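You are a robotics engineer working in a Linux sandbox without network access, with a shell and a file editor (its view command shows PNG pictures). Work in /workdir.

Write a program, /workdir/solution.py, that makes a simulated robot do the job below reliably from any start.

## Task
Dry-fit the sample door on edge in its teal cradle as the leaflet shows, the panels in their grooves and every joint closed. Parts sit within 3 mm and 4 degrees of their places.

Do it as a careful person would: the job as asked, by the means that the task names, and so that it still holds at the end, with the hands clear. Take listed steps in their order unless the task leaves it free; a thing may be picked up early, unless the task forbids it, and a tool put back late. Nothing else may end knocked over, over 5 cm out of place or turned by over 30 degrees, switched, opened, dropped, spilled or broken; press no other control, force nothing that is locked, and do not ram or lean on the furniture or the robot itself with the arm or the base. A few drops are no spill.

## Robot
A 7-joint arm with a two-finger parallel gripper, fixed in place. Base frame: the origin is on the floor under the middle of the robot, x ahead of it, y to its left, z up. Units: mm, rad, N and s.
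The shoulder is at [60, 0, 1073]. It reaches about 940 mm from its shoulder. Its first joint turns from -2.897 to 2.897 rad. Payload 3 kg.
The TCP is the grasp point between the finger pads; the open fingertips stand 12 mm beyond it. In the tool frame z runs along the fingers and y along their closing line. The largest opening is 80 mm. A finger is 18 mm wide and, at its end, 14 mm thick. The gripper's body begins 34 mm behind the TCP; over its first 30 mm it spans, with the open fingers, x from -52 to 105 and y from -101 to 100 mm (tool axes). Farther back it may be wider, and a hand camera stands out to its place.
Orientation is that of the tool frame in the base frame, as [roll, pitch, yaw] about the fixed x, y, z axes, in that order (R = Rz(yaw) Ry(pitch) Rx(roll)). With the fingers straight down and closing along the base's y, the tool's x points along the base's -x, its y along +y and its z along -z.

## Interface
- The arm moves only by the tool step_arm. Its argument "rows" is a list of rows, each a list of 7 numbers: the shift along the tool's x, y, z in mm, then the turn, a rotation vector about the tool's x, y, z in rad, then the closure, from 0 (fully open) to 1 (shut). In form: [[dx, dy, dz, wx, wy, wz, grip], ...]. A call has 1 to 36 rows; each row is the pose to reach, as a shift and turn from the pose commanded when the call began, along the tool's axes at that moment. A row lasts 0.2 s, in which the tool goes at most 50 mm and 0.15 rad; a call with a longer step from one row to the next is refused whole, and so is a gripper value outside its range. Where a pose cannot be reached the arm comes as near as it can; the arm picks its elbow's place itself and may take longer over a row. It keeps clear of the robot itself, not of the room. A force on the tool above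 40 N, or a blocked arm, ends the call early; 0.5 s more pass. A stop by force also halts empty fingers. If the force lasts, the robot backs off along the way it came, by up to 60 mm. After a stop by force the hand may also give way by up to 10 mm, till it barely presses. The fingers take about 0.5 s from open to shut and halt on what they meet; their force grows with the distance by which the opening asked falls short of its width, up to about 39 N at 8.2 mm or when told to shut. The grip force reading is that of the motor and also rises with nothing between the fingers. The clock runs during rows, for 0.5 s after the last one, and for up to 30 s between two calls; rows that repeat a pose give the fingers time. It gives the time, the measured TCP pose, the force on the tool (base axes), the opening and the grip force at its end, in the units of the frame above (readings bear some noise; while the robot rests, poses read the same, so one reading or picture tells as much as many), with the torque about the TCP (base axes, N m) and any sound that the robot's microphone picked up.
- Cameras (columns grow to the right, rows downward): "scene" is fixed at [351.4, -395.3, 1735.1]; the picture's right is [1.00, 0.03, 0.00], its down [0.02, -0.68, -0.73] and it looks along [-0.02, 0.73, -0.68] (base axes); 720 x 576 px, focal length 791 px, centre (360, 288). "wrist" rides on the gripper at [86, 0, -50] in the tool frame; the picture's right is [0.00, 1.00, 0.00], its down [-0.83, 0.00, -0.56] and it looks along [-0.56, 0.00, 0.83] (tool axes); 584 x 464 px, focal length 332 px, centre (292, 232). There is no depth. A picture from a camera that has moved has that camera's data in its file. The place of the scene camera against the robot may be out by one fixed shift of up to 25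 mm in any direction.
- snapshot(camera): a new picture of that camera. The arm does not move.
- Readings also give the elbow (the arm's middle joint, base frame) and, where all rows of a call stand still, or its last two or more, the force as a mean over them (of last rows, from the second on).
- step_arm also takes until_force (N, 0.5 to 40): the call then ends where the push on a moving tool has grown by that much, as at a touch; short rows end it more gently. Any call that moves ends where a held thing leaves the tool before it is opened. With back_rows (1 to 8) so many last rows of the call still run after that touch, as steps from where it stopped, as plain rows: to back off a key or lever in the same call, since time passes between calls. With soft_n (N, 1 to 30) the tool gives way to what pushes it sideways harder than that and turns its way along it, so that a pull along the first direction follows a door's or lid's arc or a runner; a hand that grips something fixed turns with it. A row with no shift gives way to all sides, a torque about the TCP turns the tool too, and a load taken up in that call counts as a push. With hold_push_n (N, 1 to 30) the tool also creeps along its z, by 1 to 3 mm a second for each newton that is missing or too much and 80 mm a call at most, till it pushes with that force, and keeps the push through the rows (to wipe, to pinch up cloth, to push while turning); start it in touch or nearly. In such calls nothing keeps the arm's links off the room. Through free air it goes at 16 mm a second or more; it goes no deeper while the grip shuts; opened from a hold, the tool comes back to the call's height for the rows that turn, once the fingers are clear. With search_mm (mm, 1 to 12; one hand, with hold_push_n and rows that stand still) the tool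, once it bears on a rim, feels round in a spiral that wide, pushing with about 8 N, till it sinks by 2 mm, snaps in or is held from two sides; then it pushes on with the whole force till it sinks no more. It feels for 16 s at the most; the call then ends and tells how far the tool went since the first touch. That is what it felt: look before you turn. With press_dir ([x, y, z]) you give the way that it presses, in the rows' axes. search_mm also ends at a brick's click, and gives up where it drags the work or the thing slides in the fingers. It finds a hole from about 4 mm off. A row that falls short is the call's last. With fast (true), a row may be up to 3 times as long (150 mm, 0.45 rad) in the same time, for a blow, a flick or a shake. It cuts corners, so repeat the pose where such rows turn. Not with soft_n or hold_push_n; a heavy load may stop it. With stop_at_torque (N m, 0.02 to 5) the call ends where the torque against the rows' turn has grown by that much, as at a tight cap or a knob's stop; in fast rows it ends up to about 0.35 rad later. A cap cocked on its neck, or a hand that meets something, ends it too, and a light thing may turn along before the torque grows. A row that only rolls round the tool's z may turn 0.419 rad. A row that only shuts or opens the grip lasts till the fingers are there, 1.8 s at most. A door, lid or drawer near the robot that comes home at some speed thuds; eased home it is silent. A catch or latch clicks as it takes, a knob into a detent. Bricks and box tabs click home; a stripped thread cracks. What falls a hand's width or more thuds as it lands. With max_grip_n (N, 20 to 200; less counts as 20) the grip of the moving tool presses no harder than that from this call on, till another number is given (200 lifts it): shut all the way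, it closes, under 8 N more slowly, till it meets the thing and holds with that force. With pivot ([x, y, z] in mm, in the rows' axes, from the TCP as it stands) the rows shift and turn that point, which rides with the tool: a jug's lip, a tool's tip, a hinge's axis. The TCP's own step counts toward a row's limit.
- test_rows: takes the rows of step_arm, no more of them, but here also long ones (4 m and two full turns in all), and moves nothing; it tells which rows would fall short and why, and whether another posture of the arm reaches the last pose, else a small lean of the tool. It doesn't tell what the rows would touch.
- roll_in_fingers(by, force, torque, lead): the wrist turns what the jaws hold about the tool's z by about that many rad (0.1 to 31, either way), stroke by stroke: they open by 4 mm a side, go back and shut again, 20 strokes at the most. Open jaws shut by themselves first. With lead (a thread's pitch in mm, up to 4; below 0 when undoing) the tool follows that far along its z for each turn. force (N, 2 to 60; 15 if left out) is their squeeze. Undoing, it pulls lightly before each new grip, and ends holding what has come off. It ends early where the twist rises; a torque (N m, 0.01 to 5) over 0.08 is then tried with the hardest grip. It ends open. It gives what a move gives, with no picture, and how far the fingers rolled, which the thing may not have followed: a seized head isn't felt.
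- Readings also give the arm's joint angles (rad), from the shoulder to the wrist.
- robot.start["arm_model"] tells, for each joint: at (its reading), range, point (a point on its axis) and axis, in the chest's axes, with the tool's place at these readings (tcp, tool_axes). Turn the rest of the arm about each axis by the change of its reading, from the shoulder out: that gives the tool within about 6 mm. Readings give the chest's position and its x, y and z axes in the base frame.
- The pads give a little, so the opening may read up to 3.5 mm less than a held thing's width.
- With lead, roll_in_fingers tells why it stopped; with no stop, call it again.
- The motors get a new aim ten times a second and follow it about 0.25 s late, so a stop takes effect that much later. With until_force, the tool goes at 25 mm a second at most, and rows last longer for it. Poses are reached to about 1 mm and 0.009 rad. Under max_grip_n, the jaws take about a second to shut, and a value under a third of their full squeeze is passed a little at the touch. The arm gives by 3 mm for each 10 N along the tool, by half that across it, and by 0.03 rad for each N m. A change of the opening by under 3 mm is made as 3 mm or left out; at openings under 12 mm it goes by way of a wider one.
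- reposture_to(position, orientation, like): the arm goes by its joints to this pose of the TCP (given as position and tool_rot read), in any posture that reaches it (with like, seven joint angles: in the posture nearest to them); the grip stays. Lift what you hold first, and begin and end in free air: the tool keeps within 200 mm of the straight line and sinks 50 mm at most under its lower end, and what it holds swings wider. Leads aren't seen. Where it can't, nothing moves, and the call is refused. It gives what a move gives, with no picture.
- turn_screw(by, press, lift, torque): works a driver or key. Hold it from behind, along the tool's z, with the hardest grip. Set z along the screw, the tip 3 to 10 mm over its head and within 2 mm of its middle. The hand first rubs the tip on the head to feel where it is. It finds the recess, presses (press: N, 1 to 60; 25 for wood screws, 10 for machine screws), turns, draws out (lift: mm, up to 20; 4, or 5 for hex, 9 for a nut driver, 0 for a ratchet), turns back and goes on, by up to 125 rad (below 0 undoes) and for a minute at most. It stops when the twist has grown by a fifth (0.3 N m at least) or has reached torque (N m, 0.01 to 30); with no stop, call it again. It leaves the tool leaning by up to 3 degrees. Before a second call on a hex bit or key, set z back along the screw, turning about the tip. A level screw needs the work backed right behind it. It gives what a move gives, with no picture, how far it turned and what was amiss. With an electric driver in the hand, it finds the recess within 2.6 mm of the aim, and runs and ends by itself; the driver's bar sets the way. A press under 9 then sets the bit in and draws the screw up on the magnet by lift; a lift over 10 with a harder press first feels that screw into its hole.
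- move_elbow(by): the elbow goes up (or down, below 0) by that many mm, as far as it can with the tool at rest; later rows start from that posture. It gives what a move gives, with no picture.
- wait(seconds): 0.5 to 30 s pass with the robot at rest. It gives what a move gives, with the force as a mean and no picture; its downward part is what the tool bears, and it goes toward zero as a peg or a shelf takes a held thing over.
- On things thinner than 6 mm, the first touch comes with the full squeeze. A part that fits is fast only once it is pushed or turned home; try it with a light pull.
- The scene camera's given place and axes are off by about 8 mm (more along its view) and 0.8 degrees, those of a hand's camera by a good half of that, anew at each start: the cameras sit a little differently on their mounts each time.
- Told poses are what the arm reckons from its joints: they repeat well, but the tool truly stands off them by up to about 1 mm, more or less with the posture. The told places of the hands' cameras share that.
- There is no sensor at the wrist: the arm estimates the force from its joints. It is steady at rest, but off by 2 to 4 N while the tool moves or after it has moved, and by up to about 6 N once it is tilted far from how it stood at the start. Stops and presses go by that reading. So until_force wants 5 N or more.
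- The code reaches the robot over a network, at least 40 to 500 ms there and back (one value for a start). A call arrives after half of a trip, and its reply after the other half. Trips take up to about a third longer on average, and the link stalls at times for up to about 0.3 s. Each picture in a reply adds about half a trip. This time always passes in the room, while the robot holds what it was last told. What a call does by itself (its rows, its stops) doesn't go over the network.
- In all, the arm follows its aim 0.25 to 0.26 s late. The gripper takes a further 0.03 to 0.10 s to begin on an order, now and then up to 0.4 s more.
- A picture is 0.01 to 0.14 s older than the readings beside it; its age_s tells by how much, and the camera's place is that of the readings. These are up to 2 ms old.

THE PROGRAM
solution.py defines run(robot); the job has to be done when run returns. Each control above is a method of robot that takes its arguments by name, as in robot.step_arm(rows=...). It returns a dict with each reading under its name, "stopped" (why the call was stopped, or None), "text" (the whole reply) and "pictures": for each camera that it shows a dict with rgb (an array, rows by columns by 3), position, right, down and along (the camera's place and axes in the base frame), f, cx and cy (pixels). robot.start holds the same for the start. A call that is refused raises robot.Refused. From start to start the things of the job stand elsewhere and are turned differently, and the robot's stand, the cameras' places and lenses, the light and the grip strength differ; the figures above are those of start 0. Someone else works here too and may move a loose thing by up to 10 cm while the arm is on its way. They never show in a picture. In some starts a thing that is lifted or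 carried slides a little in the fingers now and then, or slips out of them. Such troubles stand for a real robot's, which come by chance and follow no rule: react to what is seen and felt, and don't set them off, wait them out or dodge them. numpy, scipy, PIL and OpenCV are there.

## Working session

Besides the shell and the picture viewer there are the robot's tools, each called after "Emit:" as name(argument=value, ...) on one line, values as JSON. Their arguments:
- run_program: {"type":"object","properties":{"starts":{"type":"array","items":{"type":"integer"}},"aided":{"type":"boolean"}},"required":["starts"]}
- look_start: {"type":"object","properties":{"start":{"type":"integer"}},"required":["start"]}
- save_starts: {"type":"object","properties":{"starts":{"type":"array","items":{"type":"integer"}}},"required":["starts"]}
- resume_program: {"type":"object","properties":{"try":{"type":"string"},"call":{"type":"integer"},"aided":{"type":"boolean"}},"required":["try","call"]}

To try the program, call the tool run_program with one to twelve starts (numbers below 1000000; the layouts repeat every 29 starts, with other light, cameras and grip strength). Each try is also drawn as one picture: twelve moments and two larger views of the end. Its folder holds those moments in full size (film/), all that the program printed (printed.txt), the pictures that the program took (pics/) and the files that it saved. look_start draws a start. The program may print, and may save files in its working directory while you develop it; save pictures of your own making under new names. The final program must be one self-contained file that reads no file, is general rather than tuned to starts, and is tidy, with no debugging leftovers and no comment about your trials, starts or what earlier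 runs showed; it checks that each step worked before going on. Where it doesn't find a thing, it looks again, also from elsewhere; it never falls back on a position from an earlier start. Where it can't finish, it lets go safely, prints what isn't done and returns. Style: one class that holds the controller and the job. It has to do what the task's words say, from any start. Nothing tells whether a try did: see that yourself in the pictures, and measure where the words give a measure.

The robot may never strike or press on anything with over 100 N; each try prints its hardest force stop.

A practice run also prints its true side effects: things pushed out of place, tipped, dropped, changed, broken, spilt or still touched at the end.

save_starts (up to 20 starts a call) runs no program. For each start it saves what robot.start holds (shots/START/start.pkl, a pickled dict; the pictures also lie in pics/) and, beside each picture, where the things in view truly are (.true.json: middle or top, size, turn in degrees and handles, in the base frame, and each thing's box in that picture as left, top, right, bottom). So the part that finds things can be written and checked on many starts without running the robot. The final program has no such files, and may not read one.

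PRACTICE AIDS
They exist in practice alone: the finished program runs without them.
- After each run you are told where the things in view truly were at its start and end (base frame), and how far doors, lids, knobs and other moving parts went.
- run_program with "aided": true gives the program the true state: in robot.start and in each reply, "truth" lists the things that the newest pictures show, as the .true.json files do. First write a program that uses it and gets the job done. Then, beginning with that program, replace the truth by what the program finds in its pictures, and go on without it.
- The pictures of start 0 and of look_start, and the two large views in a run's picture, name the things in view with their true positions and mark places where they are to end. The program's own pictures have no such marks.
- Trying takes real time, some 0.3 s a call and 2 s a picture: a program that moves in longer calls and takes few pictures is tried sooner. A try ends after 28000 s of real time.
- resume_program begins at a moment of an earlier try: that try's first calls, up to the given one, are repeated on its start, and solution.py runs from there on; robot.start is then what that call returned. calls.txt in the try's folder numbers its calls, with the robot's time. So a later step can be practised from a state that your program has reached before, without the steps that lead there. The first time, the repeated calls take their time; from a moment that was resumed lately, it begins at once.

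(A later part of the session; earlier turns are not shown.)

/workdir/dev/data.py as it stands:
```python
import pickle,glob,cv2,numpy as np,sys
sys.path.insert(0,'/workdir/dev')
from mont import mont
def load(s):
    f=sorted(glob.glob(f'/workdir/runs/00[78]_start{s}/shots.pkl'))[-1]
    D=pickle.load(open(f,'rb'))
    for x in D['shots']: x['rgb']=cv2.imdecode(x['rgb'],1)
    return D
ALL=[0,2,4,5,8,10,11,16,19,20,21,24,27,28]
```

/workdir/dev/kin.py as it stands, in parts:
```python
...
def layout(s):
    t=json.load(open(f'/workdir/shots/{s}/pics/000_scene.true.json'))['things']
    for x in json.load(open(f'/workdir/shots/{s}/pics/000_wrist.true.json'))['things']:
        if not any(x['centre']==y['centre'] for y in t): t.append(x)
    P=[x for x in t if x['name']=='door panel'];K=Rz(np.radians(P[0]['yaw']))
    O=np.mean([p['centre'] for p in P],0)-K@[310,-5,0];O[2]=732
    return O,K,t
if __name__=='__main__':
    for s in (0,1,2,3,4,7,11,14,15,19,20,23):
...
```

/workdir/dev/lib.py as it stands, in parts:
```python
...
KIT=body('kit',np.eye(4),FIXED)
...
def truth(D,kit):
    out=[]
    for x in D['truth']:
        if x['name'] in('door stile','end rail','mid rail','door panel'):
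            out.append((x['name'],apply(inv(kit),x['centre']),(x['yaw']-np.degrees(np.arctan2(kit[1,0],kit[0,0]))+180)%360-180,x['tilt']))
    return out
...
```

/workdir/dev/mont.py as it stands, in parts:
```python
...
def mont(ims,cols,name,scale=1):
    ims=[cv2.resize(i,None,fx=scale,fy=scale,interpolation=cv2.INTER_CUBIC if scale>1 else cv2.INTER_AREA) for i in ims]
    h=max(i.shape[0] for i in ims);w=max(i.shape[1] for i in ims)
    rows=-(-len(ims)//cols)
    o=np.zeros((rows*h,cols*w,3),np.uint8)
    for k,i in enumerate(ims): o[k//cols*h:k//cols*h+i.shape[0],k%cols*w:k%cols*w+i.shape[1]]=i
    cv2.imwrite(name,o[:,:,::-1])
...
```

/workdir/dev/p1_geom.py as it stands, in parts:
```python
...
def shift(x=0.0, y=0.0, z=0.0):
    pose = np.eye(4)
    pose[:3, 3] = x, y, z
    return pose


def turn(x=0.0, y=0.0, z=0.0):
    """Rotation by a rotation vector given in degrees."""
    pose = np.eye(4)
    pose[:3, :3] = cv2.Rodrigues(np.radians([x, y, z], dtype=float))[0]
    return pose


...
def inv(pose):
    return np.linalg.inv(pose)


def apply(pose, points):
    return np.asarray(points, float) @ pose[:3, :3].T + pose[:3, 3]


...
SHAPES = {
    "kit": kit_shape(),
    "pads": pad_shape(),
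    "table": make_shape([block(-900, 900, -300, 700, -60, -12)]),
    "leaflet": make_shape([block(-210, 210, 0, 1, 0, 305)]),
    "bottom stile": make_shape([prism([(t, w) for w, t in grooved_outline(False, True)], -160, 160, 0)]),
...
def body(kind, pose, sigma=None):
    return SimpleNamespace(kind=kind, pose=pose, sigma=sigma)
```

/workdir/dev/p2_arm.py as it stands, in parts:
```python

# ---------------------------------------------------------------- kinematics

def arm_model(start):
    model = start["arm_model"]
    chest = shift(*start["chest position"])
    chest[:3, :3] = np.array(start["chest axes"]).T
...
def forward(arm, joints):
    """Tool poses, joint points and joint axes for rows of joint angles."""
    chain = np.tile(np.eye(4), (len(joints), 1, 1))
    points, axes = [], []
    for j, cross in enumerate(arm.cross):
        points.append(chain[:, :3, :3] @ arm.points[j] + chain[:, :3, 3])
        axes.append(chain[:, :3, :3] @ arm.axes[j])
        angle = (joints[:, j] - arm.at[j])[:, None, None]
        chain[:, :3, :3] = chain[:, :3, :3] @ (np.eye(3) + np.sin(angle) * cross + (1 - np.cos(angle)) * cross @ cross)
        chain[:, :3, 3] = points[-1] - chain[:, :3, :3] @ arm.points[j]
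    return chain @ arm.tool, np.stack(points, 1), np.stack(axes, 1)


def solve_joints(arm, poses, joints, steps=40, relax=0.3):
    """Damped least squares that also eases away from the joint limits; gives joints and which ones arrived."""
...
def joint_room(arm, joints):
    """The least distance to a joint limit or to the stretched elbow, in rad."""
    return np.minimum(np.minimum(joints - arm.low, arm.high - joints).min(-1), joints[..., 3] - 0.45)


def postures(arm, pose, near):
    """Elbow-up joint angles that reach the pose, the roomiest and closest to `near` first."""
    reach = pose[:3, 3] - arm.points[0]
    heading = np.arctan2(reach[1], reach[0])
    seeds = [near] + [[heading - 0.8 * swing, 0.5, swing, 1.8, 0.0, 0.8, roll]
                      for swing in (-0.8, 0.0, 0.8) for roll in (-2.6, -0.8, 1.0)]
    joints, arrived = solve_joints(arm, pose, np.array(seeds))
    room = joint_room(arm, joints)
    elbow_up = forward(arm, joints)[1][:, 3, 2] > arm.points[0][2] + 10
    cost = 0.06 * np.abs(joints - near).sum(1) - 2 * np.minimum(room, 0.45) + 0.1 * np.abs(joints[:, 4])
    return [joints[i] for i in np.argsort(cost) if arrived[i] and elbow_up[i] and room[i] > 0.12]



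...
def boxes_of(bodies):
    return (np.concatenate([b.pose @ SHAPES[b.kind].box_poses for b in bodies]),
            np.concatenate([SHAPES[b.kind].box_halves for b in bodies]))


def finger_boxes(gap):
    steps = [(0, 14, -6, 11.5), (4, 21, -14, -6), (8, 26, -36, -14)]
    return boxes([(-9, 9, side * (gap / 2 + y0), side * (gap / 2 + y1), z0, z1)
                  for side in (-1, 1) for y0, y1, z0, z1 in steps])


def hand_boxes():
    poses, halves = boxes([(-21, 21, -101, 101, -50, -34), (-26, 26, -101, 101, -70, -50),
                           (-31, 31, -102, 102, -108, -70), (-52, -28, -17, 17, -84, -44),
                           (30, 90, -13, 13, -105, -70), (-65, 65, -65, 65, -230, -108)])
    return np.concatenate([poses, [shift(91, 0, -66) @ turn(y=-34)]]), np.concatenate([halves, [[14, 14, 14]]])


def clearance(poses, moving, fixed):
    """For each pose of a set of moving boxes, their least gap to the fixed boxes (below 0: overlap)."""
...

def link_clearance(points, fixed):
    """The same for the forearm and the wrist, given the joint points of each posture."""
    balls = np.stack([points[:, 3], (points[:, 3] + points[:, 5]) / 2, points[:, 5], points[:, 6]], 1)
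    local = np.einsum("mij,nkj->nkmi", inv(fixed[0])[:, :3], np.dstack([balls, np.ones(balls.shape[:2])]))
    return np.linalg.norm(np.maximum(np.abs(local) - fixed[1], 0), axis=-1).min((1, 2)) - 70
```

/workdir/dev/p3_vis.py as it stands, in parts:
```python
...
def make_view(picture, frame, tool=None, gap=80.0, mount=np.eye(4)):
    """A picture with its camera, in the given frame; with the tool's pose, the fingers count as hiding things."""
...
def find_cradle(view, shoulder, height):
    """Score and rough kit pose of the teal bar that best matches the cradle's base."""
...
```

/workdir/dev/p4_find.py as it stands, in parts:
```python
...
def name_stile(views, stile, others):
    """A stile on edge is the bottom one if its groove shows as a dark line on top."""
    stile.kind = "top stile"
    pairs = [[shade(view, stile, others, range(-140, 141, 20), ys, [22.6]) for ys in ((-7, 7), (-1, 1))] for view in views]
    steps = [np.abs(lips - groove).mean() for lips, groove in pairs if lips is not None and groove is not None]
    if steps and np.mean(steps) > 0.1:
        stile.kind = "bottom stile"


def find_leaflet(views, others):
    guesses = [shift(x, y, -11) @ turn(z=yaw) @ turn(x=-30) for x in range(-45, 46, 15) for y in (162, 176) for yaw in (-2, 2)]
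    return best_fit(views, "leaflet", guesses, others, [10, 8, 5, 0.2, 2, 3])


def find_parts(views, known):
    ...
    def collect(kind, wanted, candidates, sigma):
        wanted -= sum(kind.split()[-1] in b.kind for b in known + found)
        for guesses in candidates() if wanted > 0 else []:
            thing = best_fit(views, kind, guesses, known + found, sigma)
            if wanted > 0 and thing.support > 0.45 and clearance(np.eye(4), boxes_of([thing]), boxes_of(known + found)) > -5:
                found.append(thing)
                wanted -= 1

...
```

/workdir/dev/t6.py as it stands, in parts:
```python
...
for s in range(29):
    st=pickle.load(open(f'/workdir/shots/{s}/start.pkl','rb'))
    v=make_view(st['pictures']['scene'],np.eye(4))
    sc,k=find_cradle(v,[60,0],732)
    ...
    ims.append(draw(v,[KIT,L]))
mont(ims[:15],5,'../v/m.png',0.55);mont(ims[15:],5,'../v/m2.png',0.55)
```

View /workdir/v/m.png

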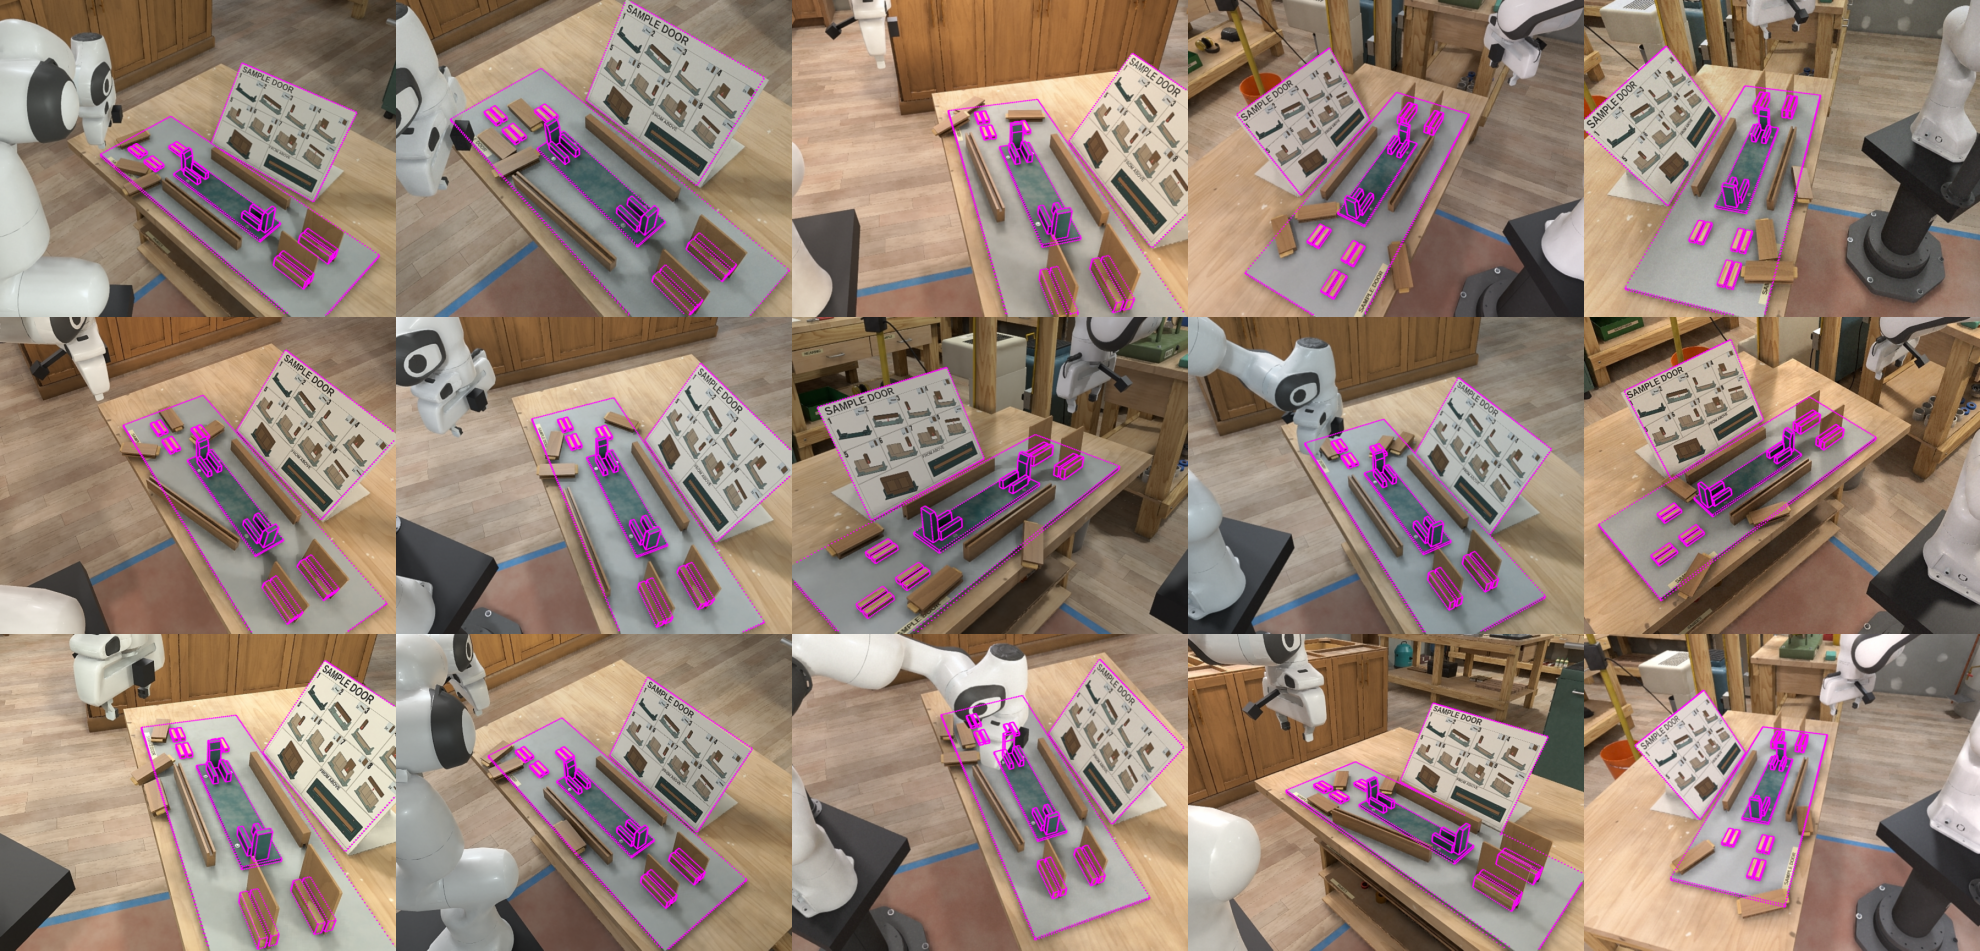

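```bash
cd /workdir/dev; python - <<'E'
s=open('p4_find.py').read()
s=s.replace('''            if wanted > 0 and thing.support > 0.45 and clearance(np.eye(4), boxes_of([thing]), boxes_of(known + found)) > -5:
''','''            if wanted > 0 and thing.support > 0.45 and gap_between([thing], [KIT]) > -6 \\
                    and gap_between([thing], known + found) > -12:
''')
s=s.replace("for x in range(-45, 46, 15) for y in (162, 176) for yaw in (-2, 2)]","for x in range(-48, 49, 16) for y in (164, 182) for yaw in (-2, 3)]")
s=s.replace("[10, 8, 5, 0.2, 2, 3])","[10, 8, 3, 0.2, 2, 3])")
open('p4_find.py','w').write(s)
s=open('p2_arm.py').read()
s=s.replace('''def link_clearance(''','''def gap_between(bodies, others):
    return clearance(np.eye(4), boxes_of(bodies), boxes_of(others))[0]


def link_clearance(''')
open('p2_arm.py','w').write(s)
E
cat > p5_grasp.py <<'E'

# ---------------------------------------------------------------- grasps

HAND = hand_boxes()
TOP = {"bottom stile": 22.5, "top stile": 22.5, "end rail": 55.0, "mid rail": 55.0, "panel": 64.5}
HALF_TURNS = [np.eye(4), turn(x=180), turn(y=180), turn(z=180)]


def option(cost, pose, width, opening):
    """A way to hold a part: the tool's pose in the part's frame, the width held and the opening to come with."""
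    return SimpleNamespace(cost=cost, pose=pose, width=width, opening=opening)


def top_grasps(part):
    """Grasps from above across the thickness of a part that stands on edge."""
    width = 6.0 if part.kind == "panel" else 19.0
    depths = (9, 6) if "stile" in part.kind else (14,)
    places = (0, -30, 30) if "stile" in part.kind else (0,)
    return [option(abs(x) / 15 + abs(roll) / 4 + abs(tilt) / 8 + (depth < 8),
                   shift(x, 0, TOP[part.kind] - depth) @ turn(z=heading) @ turn(x=roll) @ turn(y=tilt) @ turn(x=180),
                   width, width + 22)
            for x, depth, heading, roll, tilt in product(places, depths, (0, 180), (0, -4, 4, -8, 8), (0, -12, 12, -24, 24))]


def flat_grasps(part, places, leans, rolls):
    """Grasps across the width of a lying rail; `lean` is the fingers' angle to its length, 90 being square."""
    options = []
    for flip in HALF_TURNS:
        if (part.pose @ flip)[2, 1] < 0:
            for (i, place), (j, lean), roll, (k, opening), lift in product(
                    enumerate(places), enumerate(leans), rolls, enumerate((72, 60, 53)), (4, 6.5, 9)):
                pose = flip @ shift(0, -lift, place) @ turn(z=roll) @ turn(x=lean) @ turn(z=-90) @ turn(x=180)
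                options.append(option(0.5 * i + 0.5 * j + abs(roll) / 4 + k + (lift - 4) / 3, pose, 45.0, opening))
                options[-1].flip = flip
    return options


def hand_is_clear(poses, opening, obstacles, margin=1.0):
    """For each tool pose, whether fingers and hand keep clear of the obstacles."""
    poses = np.reshape(poses, (-1, 4, 4))
    near = np.linalg.norm(obstacles[0][:, :3, 3] - poses[:, :3, 3].mean(0), axis=1) - np.linalg.norm(obstacles[1], axis=1)
    near = near < 250 + np.linalg.norm(np.ptp(poses[:, :3, 3], axis=0))
    obstacles = obstacles[0][near], obstacles[1][near]
    if not near.any():
        return np.ones(len(poses), bool)
    return (clearance(poses, finger_boxes(opening), obstacles) > margin) & (clearance(poses, HAND, obstacles) > margin + 3)
E
cat > t7.py <<'E'
from lib import *
def tpose(t): return shift(*t[1])@turn(z=t[2])@turn(x=t[3])
import json
def layout(s):
    t=json.load(open(f'/workdir/shots/{s}/pics/000_scene.true.json'))['things']
    for x in json.load(open(f'/workdir/shots/{s}/pics/000_wrist.true.json'))['things']:
        if not any(x['centre']==y['centre'] for y in t): t.append(x)
    P=[x for x in t if x['name']=='door panel']
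    K=turn(z=P[0]['yaw']); O=np.mean([p['centre'] for p in P],0)-K[:3,:3]@[310,-5,0];O[2]=732
    kit=shift(*O)@K
    B=[]
    for n,p,yaw,tilt in truth(dict(truth=t),kit):
        pose=shift(*p)@shift(z=.5)@turn(z=yaw)@turn(x=tilt)
        if 'stile' in n: n='top stile' if tilt==180 else 'bottom stile'; pose=shift(*p)@shift(z=.5)@turn(z=yaw)
        B.append(body(n.replace('door ',''),pose))
    st=pickle.load(open(f'/workdir/shots/{s}/start.pkl','rb'))
    v=make_view(st['pictures']['scene'],np.eye(4))
    sc,k=find_cradle(v,[60,0],732)
    kb=body('kit',k,[20,20,15,1,1,3]); fit([v],[kb],[],[12,9,7,5,3,2,1.5])
    v.camera=inv(kb.pose)@v.camera
    return kit,B,find_leaflet([v],[KIT]),arm_model(st),np.array(st['joint angles'])
if __name__=='__main__':
    pickle.dump({s:layout(s) for s in range(29)},open('cache/layouts.pkl','wb'))
E
python t7.py
cat > t8.py <<'E'
from lib import *
LY=pickle.load(open('cache/layouts.pkl','rb'))
TABLE=body('table',np.eye(4))
def feas(kit,arm,q0,part,opts,others,most=60):
    obs=boxes_of(others); opts=sorted(opts,key=lambda o:o.cost); nclear=0; tried=set()
    for o in opts:
        T=part.pose@o.pose
        if not hand_is_clear([T,shift(z=15)@T,shift(z=40)@T,shift(z=80)@T],o.opening,obs).all(): continue
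        key=tuple(np.round(T[:3,2]*20))+tuple(np.round(T[:3,0]*20))+tuple(np.round(T[:2,3]/15))
        if key in tried: continue
        tried.add(key)
        for q in postures(arm,kit@T,q0)[:2]:
            q2,ok=solve_joints(arm,kit@shift(z=80)@T,q[None],15,0.1)
            pts=apply(inv(kit),forward(arm,np.array([q,q2[0]]))[1])
            if ok[0] and joint_room(arm,q2)[0]>0.12 and link_clearance(pts,obs).min()>0: return o,joint_room(arm,q)
    return None,len(tried)
for s in range(29):
    kit,B,L,arm,q0=LY[s]; o=''; t0=time.time()
    for b in B:
        others=[KIT,TABLE,L]+[c for c in B if c is not b]
        if 'rail' in b.kind:
            others=[c for c in others if c.kind!='bottom stile']
            G=flat_grasps(b,(40,30,48,20),(45,50,55,60),(0,))
            o+=f' | {b.kind[:3]}'
            any_=False
            for sg in (1,-1):
                g,r=feas(kit,arm,q0,b,[x for x in G if x.flip[0,0]*sg>0],others)
                o+=f' {g.cost:.1f}/{r:.2f}' if g else f' ---({r})'; any_|=g is not None
            if not any_:
                g,r=feas(kit,arm,q0,b,flat_grasps(b,(0,20,-20,40,-40,50,-50),(90,75,105,60,120,50),(0,-8,8,-16,16)),others)
                o+=f' MOVE {g.cost:.1f}/{r:.2f}' if g else f' NONE({r})'
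        elif 'stile' in b.kind or 'pan' in b.kind:
            g,r=feas(kit,arm,q0,b,top_grasps(b),others)
            o+=f' | {b.kind[:3]} '+(f'{g.cost:.1f}' if g else f'---({r})')
    print(s,o,round(time.time()-t0),flush=True)
E
python t8.py
```

```text
0  | bot 0.0 | top 0.0 | end ---(16) 2.7/0.52 | mid ---(0) 0.0/0.89 | end 0.8/0.62 ---(0) | pan 0.0 | pan 0.0 1
1  | bot 0.0 | top 0.0 | end 3.3/0.48 ---(0) | mid ---(0) 1.8/0.95 | end ---(12) ---(0) MOVE 4.3/0.45 | pan 0.0 | pan 0.0 2
2  | bot 0.0 | top 0.0 | end 0.5/0.58 1.5/0.94 | mid ---(0) ---(12) MOVE 6.7/0.51 | end ---(16) ---(0) MOVE 1.0/0.49 | pan 0.0 | pan 0.0 3
3  | bot 0.0 | top 0.0 | end ---(0) ---(3) MOVE 1.0/0.45 | mid 2.2/0.61 0.8/0.72 | end ---(0) 0.8/0.53 | pan 0.0 | pan 0.0 1
4  | bot 0.0 | top 0.0 | end ---(0) 3.7/0.45 | mid ---(4) 0.0/0.79 | end 0.8/0.75 ---(0) | pan 0.0 | pan 0.0 1
5  | bot 0.0 | top 0.0 | end 1.8/0.84 0.8/0.85 | mid ---(0) ---(8) MOVE 4.2/0.39 | end ---(5) ---(0) MOVE 0.0/0.66 | pan 0.0 | pan 0.0 1
6  | bot 0.0 | top 0.0 | end ---(0) 1.0/0.83 | mid 2.3/0.76 ---(0) | end ---(0) ---(16) NONE(116) | pan 0.0 | pan 0.0 5
7  | bot 0.0 | top 0.0 | end ---(4) ---(12) NONE(101) | mid ---(0) 3.3/0.50 | end 0.8/0.72 2.2/0.81 | pan 0.0 | pan 0.0 5
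8  | bot 0.0 | top 2.0 | end ---(6) ---(0) MOVE 0.5/0.70 | mid 0.8/0.56 2.3/0.66 | end ---(0) ---(0) NONE(2) | pan 0.0 | pan 0.0 4
9  | bot 0.0 | top 0.0 | end ---(0) ---(0) NONE(12) | mid ---(0) 0.0/0.80 | end 0.8/0.64 1.3/0.85 | pan 0.0 | pan 0.0 4
10  | bot 0.0 | top 0.0 | end ---(8) 4.7/0.79 | mid ---(0) ---(0) MOVE 1.7/0.76 | end 4.3/0.50 0.5/0.81 | pan 0.0 | pan 0.0 1
11  | bot 0.0 | top 0.0 | end 3.8/0.56 2.8/0.47 | mid 2.8/0.64 1.3/0.73 | end 0.8/0.71 0.8/0.44 | pan 0.0 | pan 0.0 0
12  | bot 0.0 | top 0.0 | end ---(0) ---(0) NONE(0) | mid ---(0) ---(8) MOVE 1.5/0.77 | end 5.8/0.89 0.0/0.85 | pan 0.0 | pan 0.0 4
13  | bot 0.0 | top 0.0 | end ---(0) ---(0) MOVE 0.8/0.45 | mid ---(8) 3.8/0.62 | end 0.8/0.94 0.8/0.62 | pan 0.0 | pan 0.0 1
14  | bot 0.0 | top 0.0 | end 0.8/0.55 ---(0) | mid 0.8/0.88 0.8/0.84 | end 1.3/0.57 ---(12) | pan 0.0 | pan 0.0 0
15  | bot 0.0 | top 0.0 | end 2.7/0.13 0.8/0.69 | mid ---(0) 3.3/0.46 | end ---(10) 0.8/0.27 | pan 0.0 | pan 0.0 1
16  | bot 0.0 | top 0.0 | end ---(16) 1.3/0.59 | mid ---(7) ---(0) MOVE 5.7/0.46 | end 2.3/0.66 ---(12) | pan 0.0 | pan 0.0 3
17  | bot 0.0 | top 0.0 | end 3.7/0.51 0.0/0.58 | mid 0.5/0.57 4.2/0.18 | end 4.7/0.52 ---(12) | pan 0.0 | pan 0.0 1
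18  | bot 0.0 | top 0.0 | end ---(0) ---(4) MOVE 1.3/0.28 | mid ---(12) 1.3/0.55 | end 0.8/0.20 2.3/0.55 | pan 0.0 | pan 0.0 1
19  | bot 0.0 | top 0.0 | end ---(12) 1.5/0.49 | mid ---(0) 0.8/0.60 | end 0.0/0.57 ---(12) | pan 0.0 | pan 0.0 1
20  | bot 3.5 | top 1.0 | end ---(0) ---(0) MOVE 8.2/0.48 | mid ---(0) ---(0) NONE(0) | end 3.8/0.82 2.3/0.66 | pan 0.0 | pan 0.0 6
21  | bot 0.0 | top 0.0 | end ---(2) 0.8/0.45 | mid ---(12) 0.8/0.76 | end 2.8/0.49 ---(1) | pan 0.0 | pan 0.0 1
22  | bot 0.0 | top 0.0 | end 2.3/0.67 ---(0) | mid ---(8) 0.8/0.48 | end 3.8/0.91 0.8/0.91 | pan 0.0 | pan 0.0 1
23  | bot 0.0 | top 0.0 | end ---(6) 2.3/0.62 | mid 1.8/1.01 1.0/0.45 | end ---(4) 1.3/0.59 | pan 0.0 | pan 0.0 1
24  | bot 0.0 | top 0.0 | end ---(12) ---(0) NONE(125) | mid ---(2) ---(6) MOVE 0.0/0.39 | end ---(0) ---(8) MOVE 1.8/0.42 | pan 0.0 | pan 0.0 6
25  | bot 0.0 | top 0.0 | end ---(0) 2.3/0.97 | mid 1.0/0.41 2.3/0.43 | end ---(11) ---(0) MOVE 0.5/0.32 | pan 0.0 | pan 0.0 1
26  | bot 0.0 | top 2.0 | end 1.8/1.01 2.3/0.68 | mid 0.0/0.35 2.3/0.56 | end ---(2) ---(16) MOVE 2.8/0.47 | pan 0.0 | pan 0.0 1
27  | bot 0.0 | top 1.0 | end ---(16) ---(0) MOVE 5.7/0.49 | mid ---(0) ---(0) MOVE 2.5/0.28 | end 2.0/0.41 1.0/0.99 | pan 0.0 | pan 0.0 3
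28  | bot 0.0 | top 0.0 | end ---(2) ---(6) MOVE 0.5/0.47 | mid 5.7/0.47 4.2/0.42 | end 0.5/0.78 ---(0) | pan 0.0 | pan 0.0 1
```

```bash
cd /workdir/dev; cat > t9.py <<'E'
from lib import *
LY=pickle.load(open('cache/layouts.pkl','rb'))
def top(B,sh=None,label='',extra=[]):
    im=np.full((520,760,3),255,np.uint8)
    f=lambda p:np.c_[(p[:,0]+520)*1.1,(240-p[:,1])*1.1].astype(np.int32)
    for b in sorted(B,key=lambda b:b.pose[2,3]):
        for c in SHAPES[b.kind].corners:
            P=apply(b.pose,c); col={'kit':(200,200,200) if P[:,2].max()<1 else (90,150,150) if P[:,2].max()<50 else (0,60,60),'mid rail':(200,80,80),'end rail':(200,150,80),'leaflet':(230,230,160)}.get(b.kind,(120,90,60))
            h=cv2.convexHull(f(P)); cv2.fillConvexPoly(im,h,col); cv2.polylines(im,[h],True,(0,0,0),1)
    if sh is not None:
        for r in (750,800,850): cv2.circle(im,tuple(f(sh[None])[0].tolist()),int(r*1.1),(0,0,255),1)
    cv2.putText(im,label,(10,30),0,1,(0,0,0),2)
    return im
if __name__=='__main__':
    ims=[]
    for s in map(int,sys.argv[1:]):
        kit,B,L,arm,q0=LY[s]; sh=apply(inv(kit),arm.points[0])
        ims.append(top([KIT,L]+B,sh,str(s)))
        print(s,sh,[round(np.linalg.norm((b.pose[:3,3]-sh)[:2])) for b in B if 'rail' in b.kind])
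    mont(ims,3,'../v/m.png',0.8)
    print(arm.low,arm.high)
E
python t9.py 6 7 8 9 12 20 24 27 16
```

```text
6 [ 132.16 -617.43  341.1 ] [554, 640, 858]
7 [ 239.88 -550.1   341.  ] [853, 659, 454]
8 [  32.46 -567.64  341.  ] [695, 609, 769]
9 [ 189.88 -600.2   340.9 ] [803, 682, 510]
12 [ 132.09 -617.64  341.2 ] [664, 672, 564]
20 [ 182.01 -667.42  341.  ] [782, 749, 671]
24 [ 147.37 -667.55  341.  ] [851, 786, 752]
27 [  82.31 -567.72  341.  ] [802, 629, 519]
16 [ 132.73 -567.22  341.2 ] [814, 803, 693]
[-2.86 -1.73 -2.86  0.1  -2.86 -0.58 -3.65] [2.86 1.73 2.86 3.04 2.86 3.12 2.08]
```

View /workdir/v/m.png

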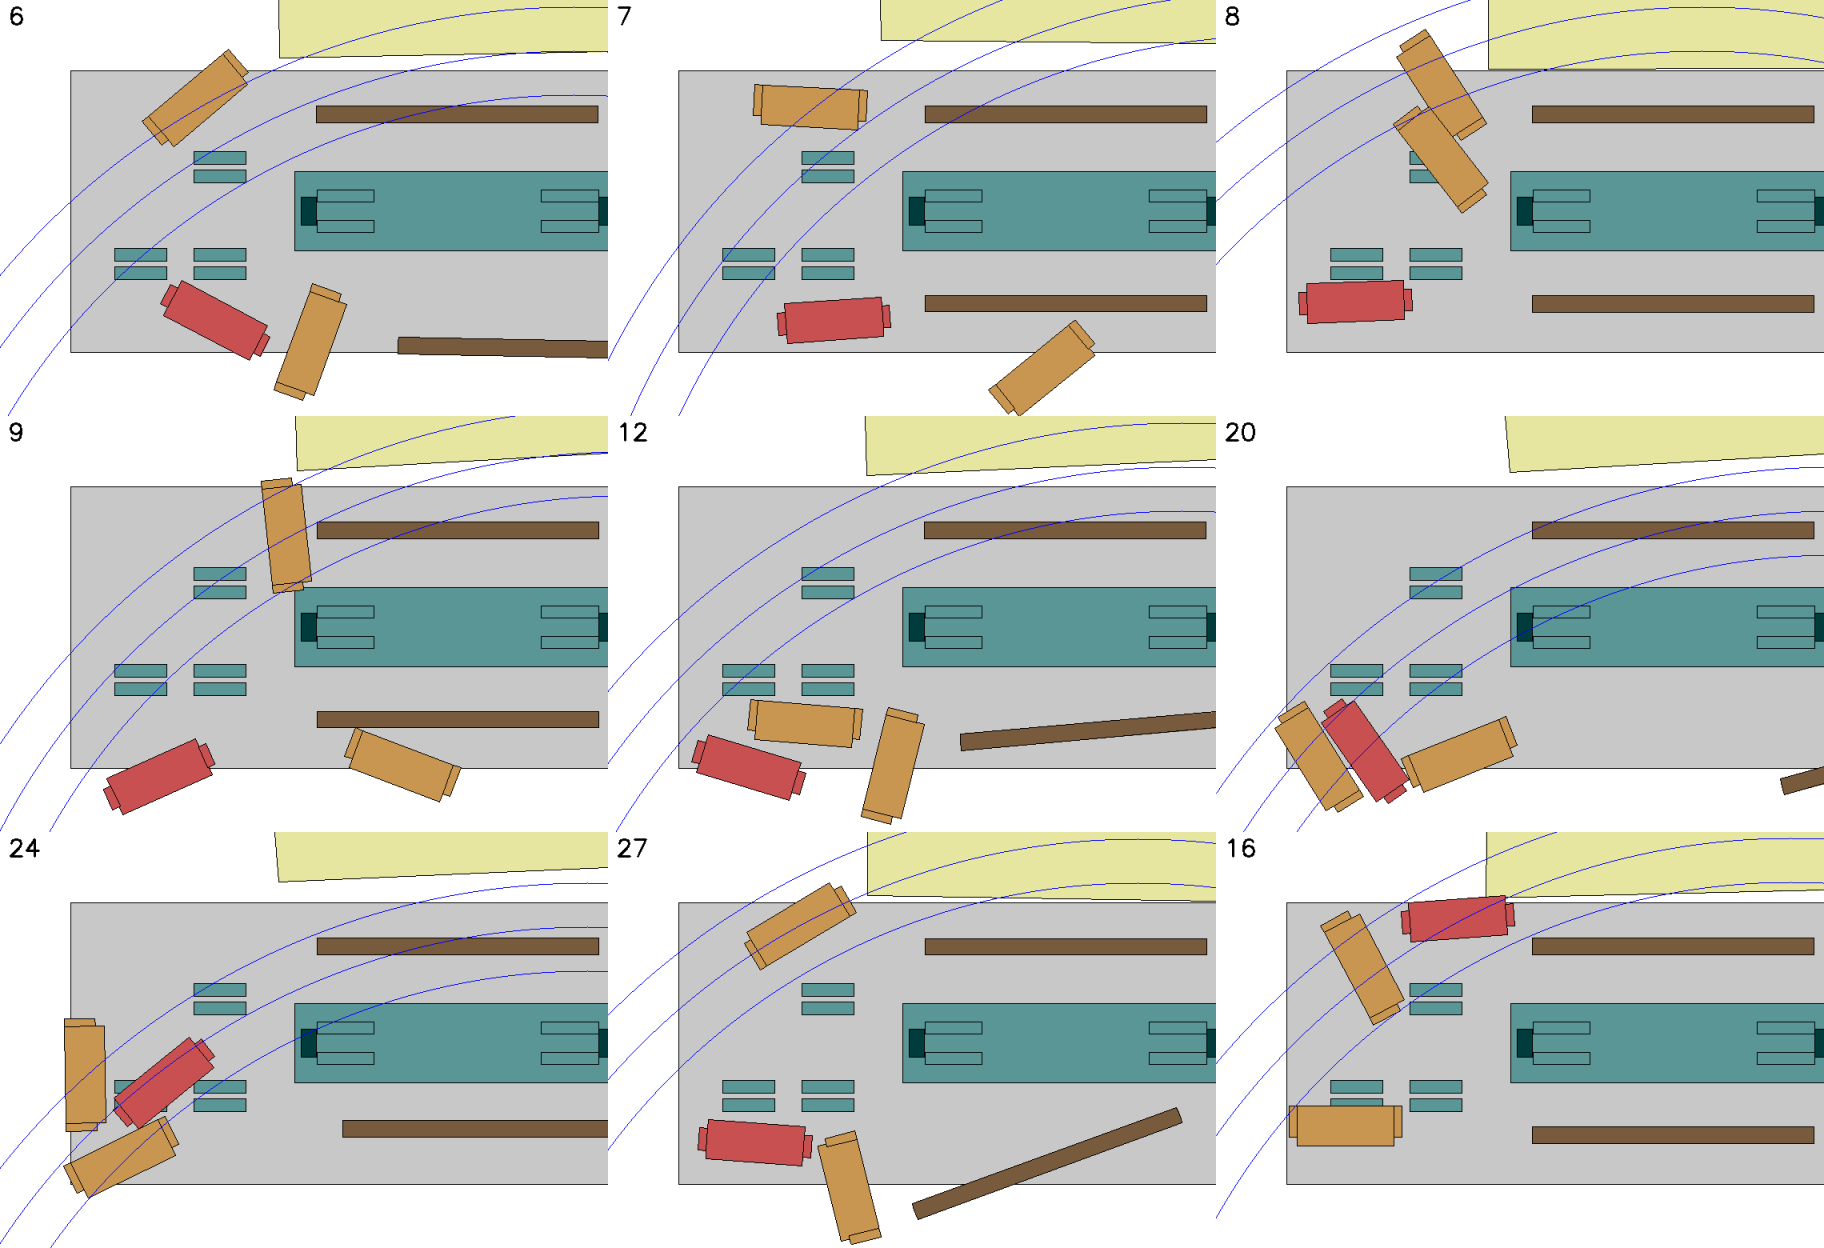

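```bash
cd /workdir/dev; python - <<'E'
s=open('p2_arm.py').read()
s=s.replace('''    elbow_up = forward(arm, joints)[1][:, 3, 2] > arm.points[0][2] + 10
''','''    heights = forward(arm, joints)[1][:, :, 2]
    elbow_up = heights[:, 3] > (heights[:, 1] + heights[:, 5]) / 2 + 20
''')
s=s.replace("room[i] > 0.12]","room[i] > LEAST_ROOM]")
s=s.replace("# ---------------------------------------------------------------- kinematics\n","# ---------------------------------------------------------------- kinematics\n\nLEAST_ROOM = 0.1\n\n")
open('p2_arm.py','w').write(s)
E
sed -i 's/joint_room(arm,q2)\[0\]>0.12/joint_room(arm,q2)[0]>0.1/' t8.py; python t8.py | sed 's/| pan 0.0//g; s/| top 0.0//; s/| bot 0.0//'
```

```text
0    | end ---(16) 2.7/0.52 | mid ---(0) 0.0/0.89 | end 0.8/0.62 ---(0)   1
1    | end 2.8/0.30 ---(0) | mid ---(0) 1.8/0.95 | end ---(12) ---(0) MOVE 3.3/0.38   1
2    | end 0.5/0.58 1.5/0.94 | mid ---(0) ---(12) MOVE 2.5/0.38 | end ---(16) ---(0) MOVE 0.5/0.11   2
3    | end ---(0) ---(3) MOVE 1.0/0.45 | mid 2.2/0.61 0.8/0.72 | end ---(0) 0.8/0.53   1
4    | end ---(0) 3.2/0.36 | mid ---(4) 0.0/0.79 | end 0.8/0.75 ---(0)   1
5    | end 1.8/0.84 0.8/0.85 | mid ---(0) ---(8) MOVE 3.3/0.43 | end ---(5) ---(0) MOVE 0.0/0.66   2
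6    | end ---(0) 1.0/0.83 | mid 2.3/0.76 ---(0) | end ---(0) ---(16) NONE(116)   6
7    | end 3.8/0.34 ---(12) | mid ---(0) 2.8/0.30 | end 0.8/0.72 2.2/0.81   1
8   | top 2.0 | end ---(6) ---(0) MOVE 0.5/0.70 | mid 0.8/0.56 2.3/0.66 | end ---(0) ---(0) NONE(2)   4
9    | end ---(0) ---(0) NONE(12) | mid ---(0) 0.0/0.80 | end 0.8/0.64 1.3/0.85   4
10    | end ---(8) 4.7/0.79 | mid ---(0) ---(0) MOVE 1.7/0.76 | end 4.3/0.50 0.5/0.81   1
11    | end 3.8/0.56 2.3/0.20 | mid 2.8/0.64 1.3/0.73 | end 0.8/0.71 0.8/0.44   0
12    | end ---(0) ---(0) NONE(0) | mid ---(0) ---(8) MOVE 1.5/0.77 | end 5.8/0.89 0.0/0.85   5
13    | end ---(0) ---(0) MOVE 0.5/0.23 | mid ---(8) 3.8/0.62 | end 0.8/0.94 0.8/0.62   1
14    | end 0.8/0.55 ---(0) | mid 0.8/0.88 0.8/0.84 | end 1.3/0.57 ---(12)   1
15    | end 2.7/0.13 0.8/0.69 | mid ---(0) 3.3/0.46 | end ---(10) 0.8/0.27   1
16    | end ---(16) 1.3/0.59 | mid ---(7) ---(0) MOVE 5.3/0.26 | end 2.3/0.66 4.7/0.26   3
17    | end 3.7/0.51 0.0/0.58 | mid 0.0/0.31 4.2/0.18 | end 4.7/0.52 ---(12)   1
18    | end ---(0) ---(4) MOVE 1.3/0.28 | mid ---(12) 1.3/0.55 | end 0.8/0.20 1.8/0.27   1
19    | end ---(12) 1.5/0.49 | mid ---(0) 0.8/0.60 | end 0.0/0.57 ---(12)   1
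20  | bot 3.5  | end ---(0) ---(0) MOVE 7.2/0.22 | mid ---(0) ---(0) NONE(0) | end 3.8/0.82 2.3/0.66   6
21    | end ---(2) 0.8/0.45 | mid ---(12) 0.8/0.76 | end 2.8/0.49 ---(1)   1
22    | end 2.3/0.67 ---(0) | mid ---(8) 0.8/0.48 | end 3.8/0.91 0.8/0.91   1
23    | end 3.8/0.22 2.3/0.62 | mid 1.8/1.01 1.0/0.45 | end ---(4) 1.3/0.59   1
24    | end ---(12) ---(0) NONE(125) | mid ---(2) 3.0/0.17 | end ---(0) ---(8) MOVE 1.8/0.42   7
25    | end ---(0) 2.3/0.97 | mid 1.0/0.41 2.3/0.43 | end ---(11) ---(0) MOVE 0.5/0.32   1
26   | top 2.0 | end 1.8/1.01 2.3/0.68 | mid 0.0/0.35 1.8/0.32 | end ---(2) ---(16) MOVE 1.8/0.29   1
27   | top 1.0 | end ---(16) ---(0) MOVE 5.7/0.49 | mid ---(0) ---(0) MOVE 2.5/0.28 | end 2.0/0.41 1.0/0.99   3
28    | end ---(2) ---(6) MOVE 0.5/0.47 | mid 5.7/0.47 4.2/0.42 | end 0.5/0.78 ---(0)   1
```

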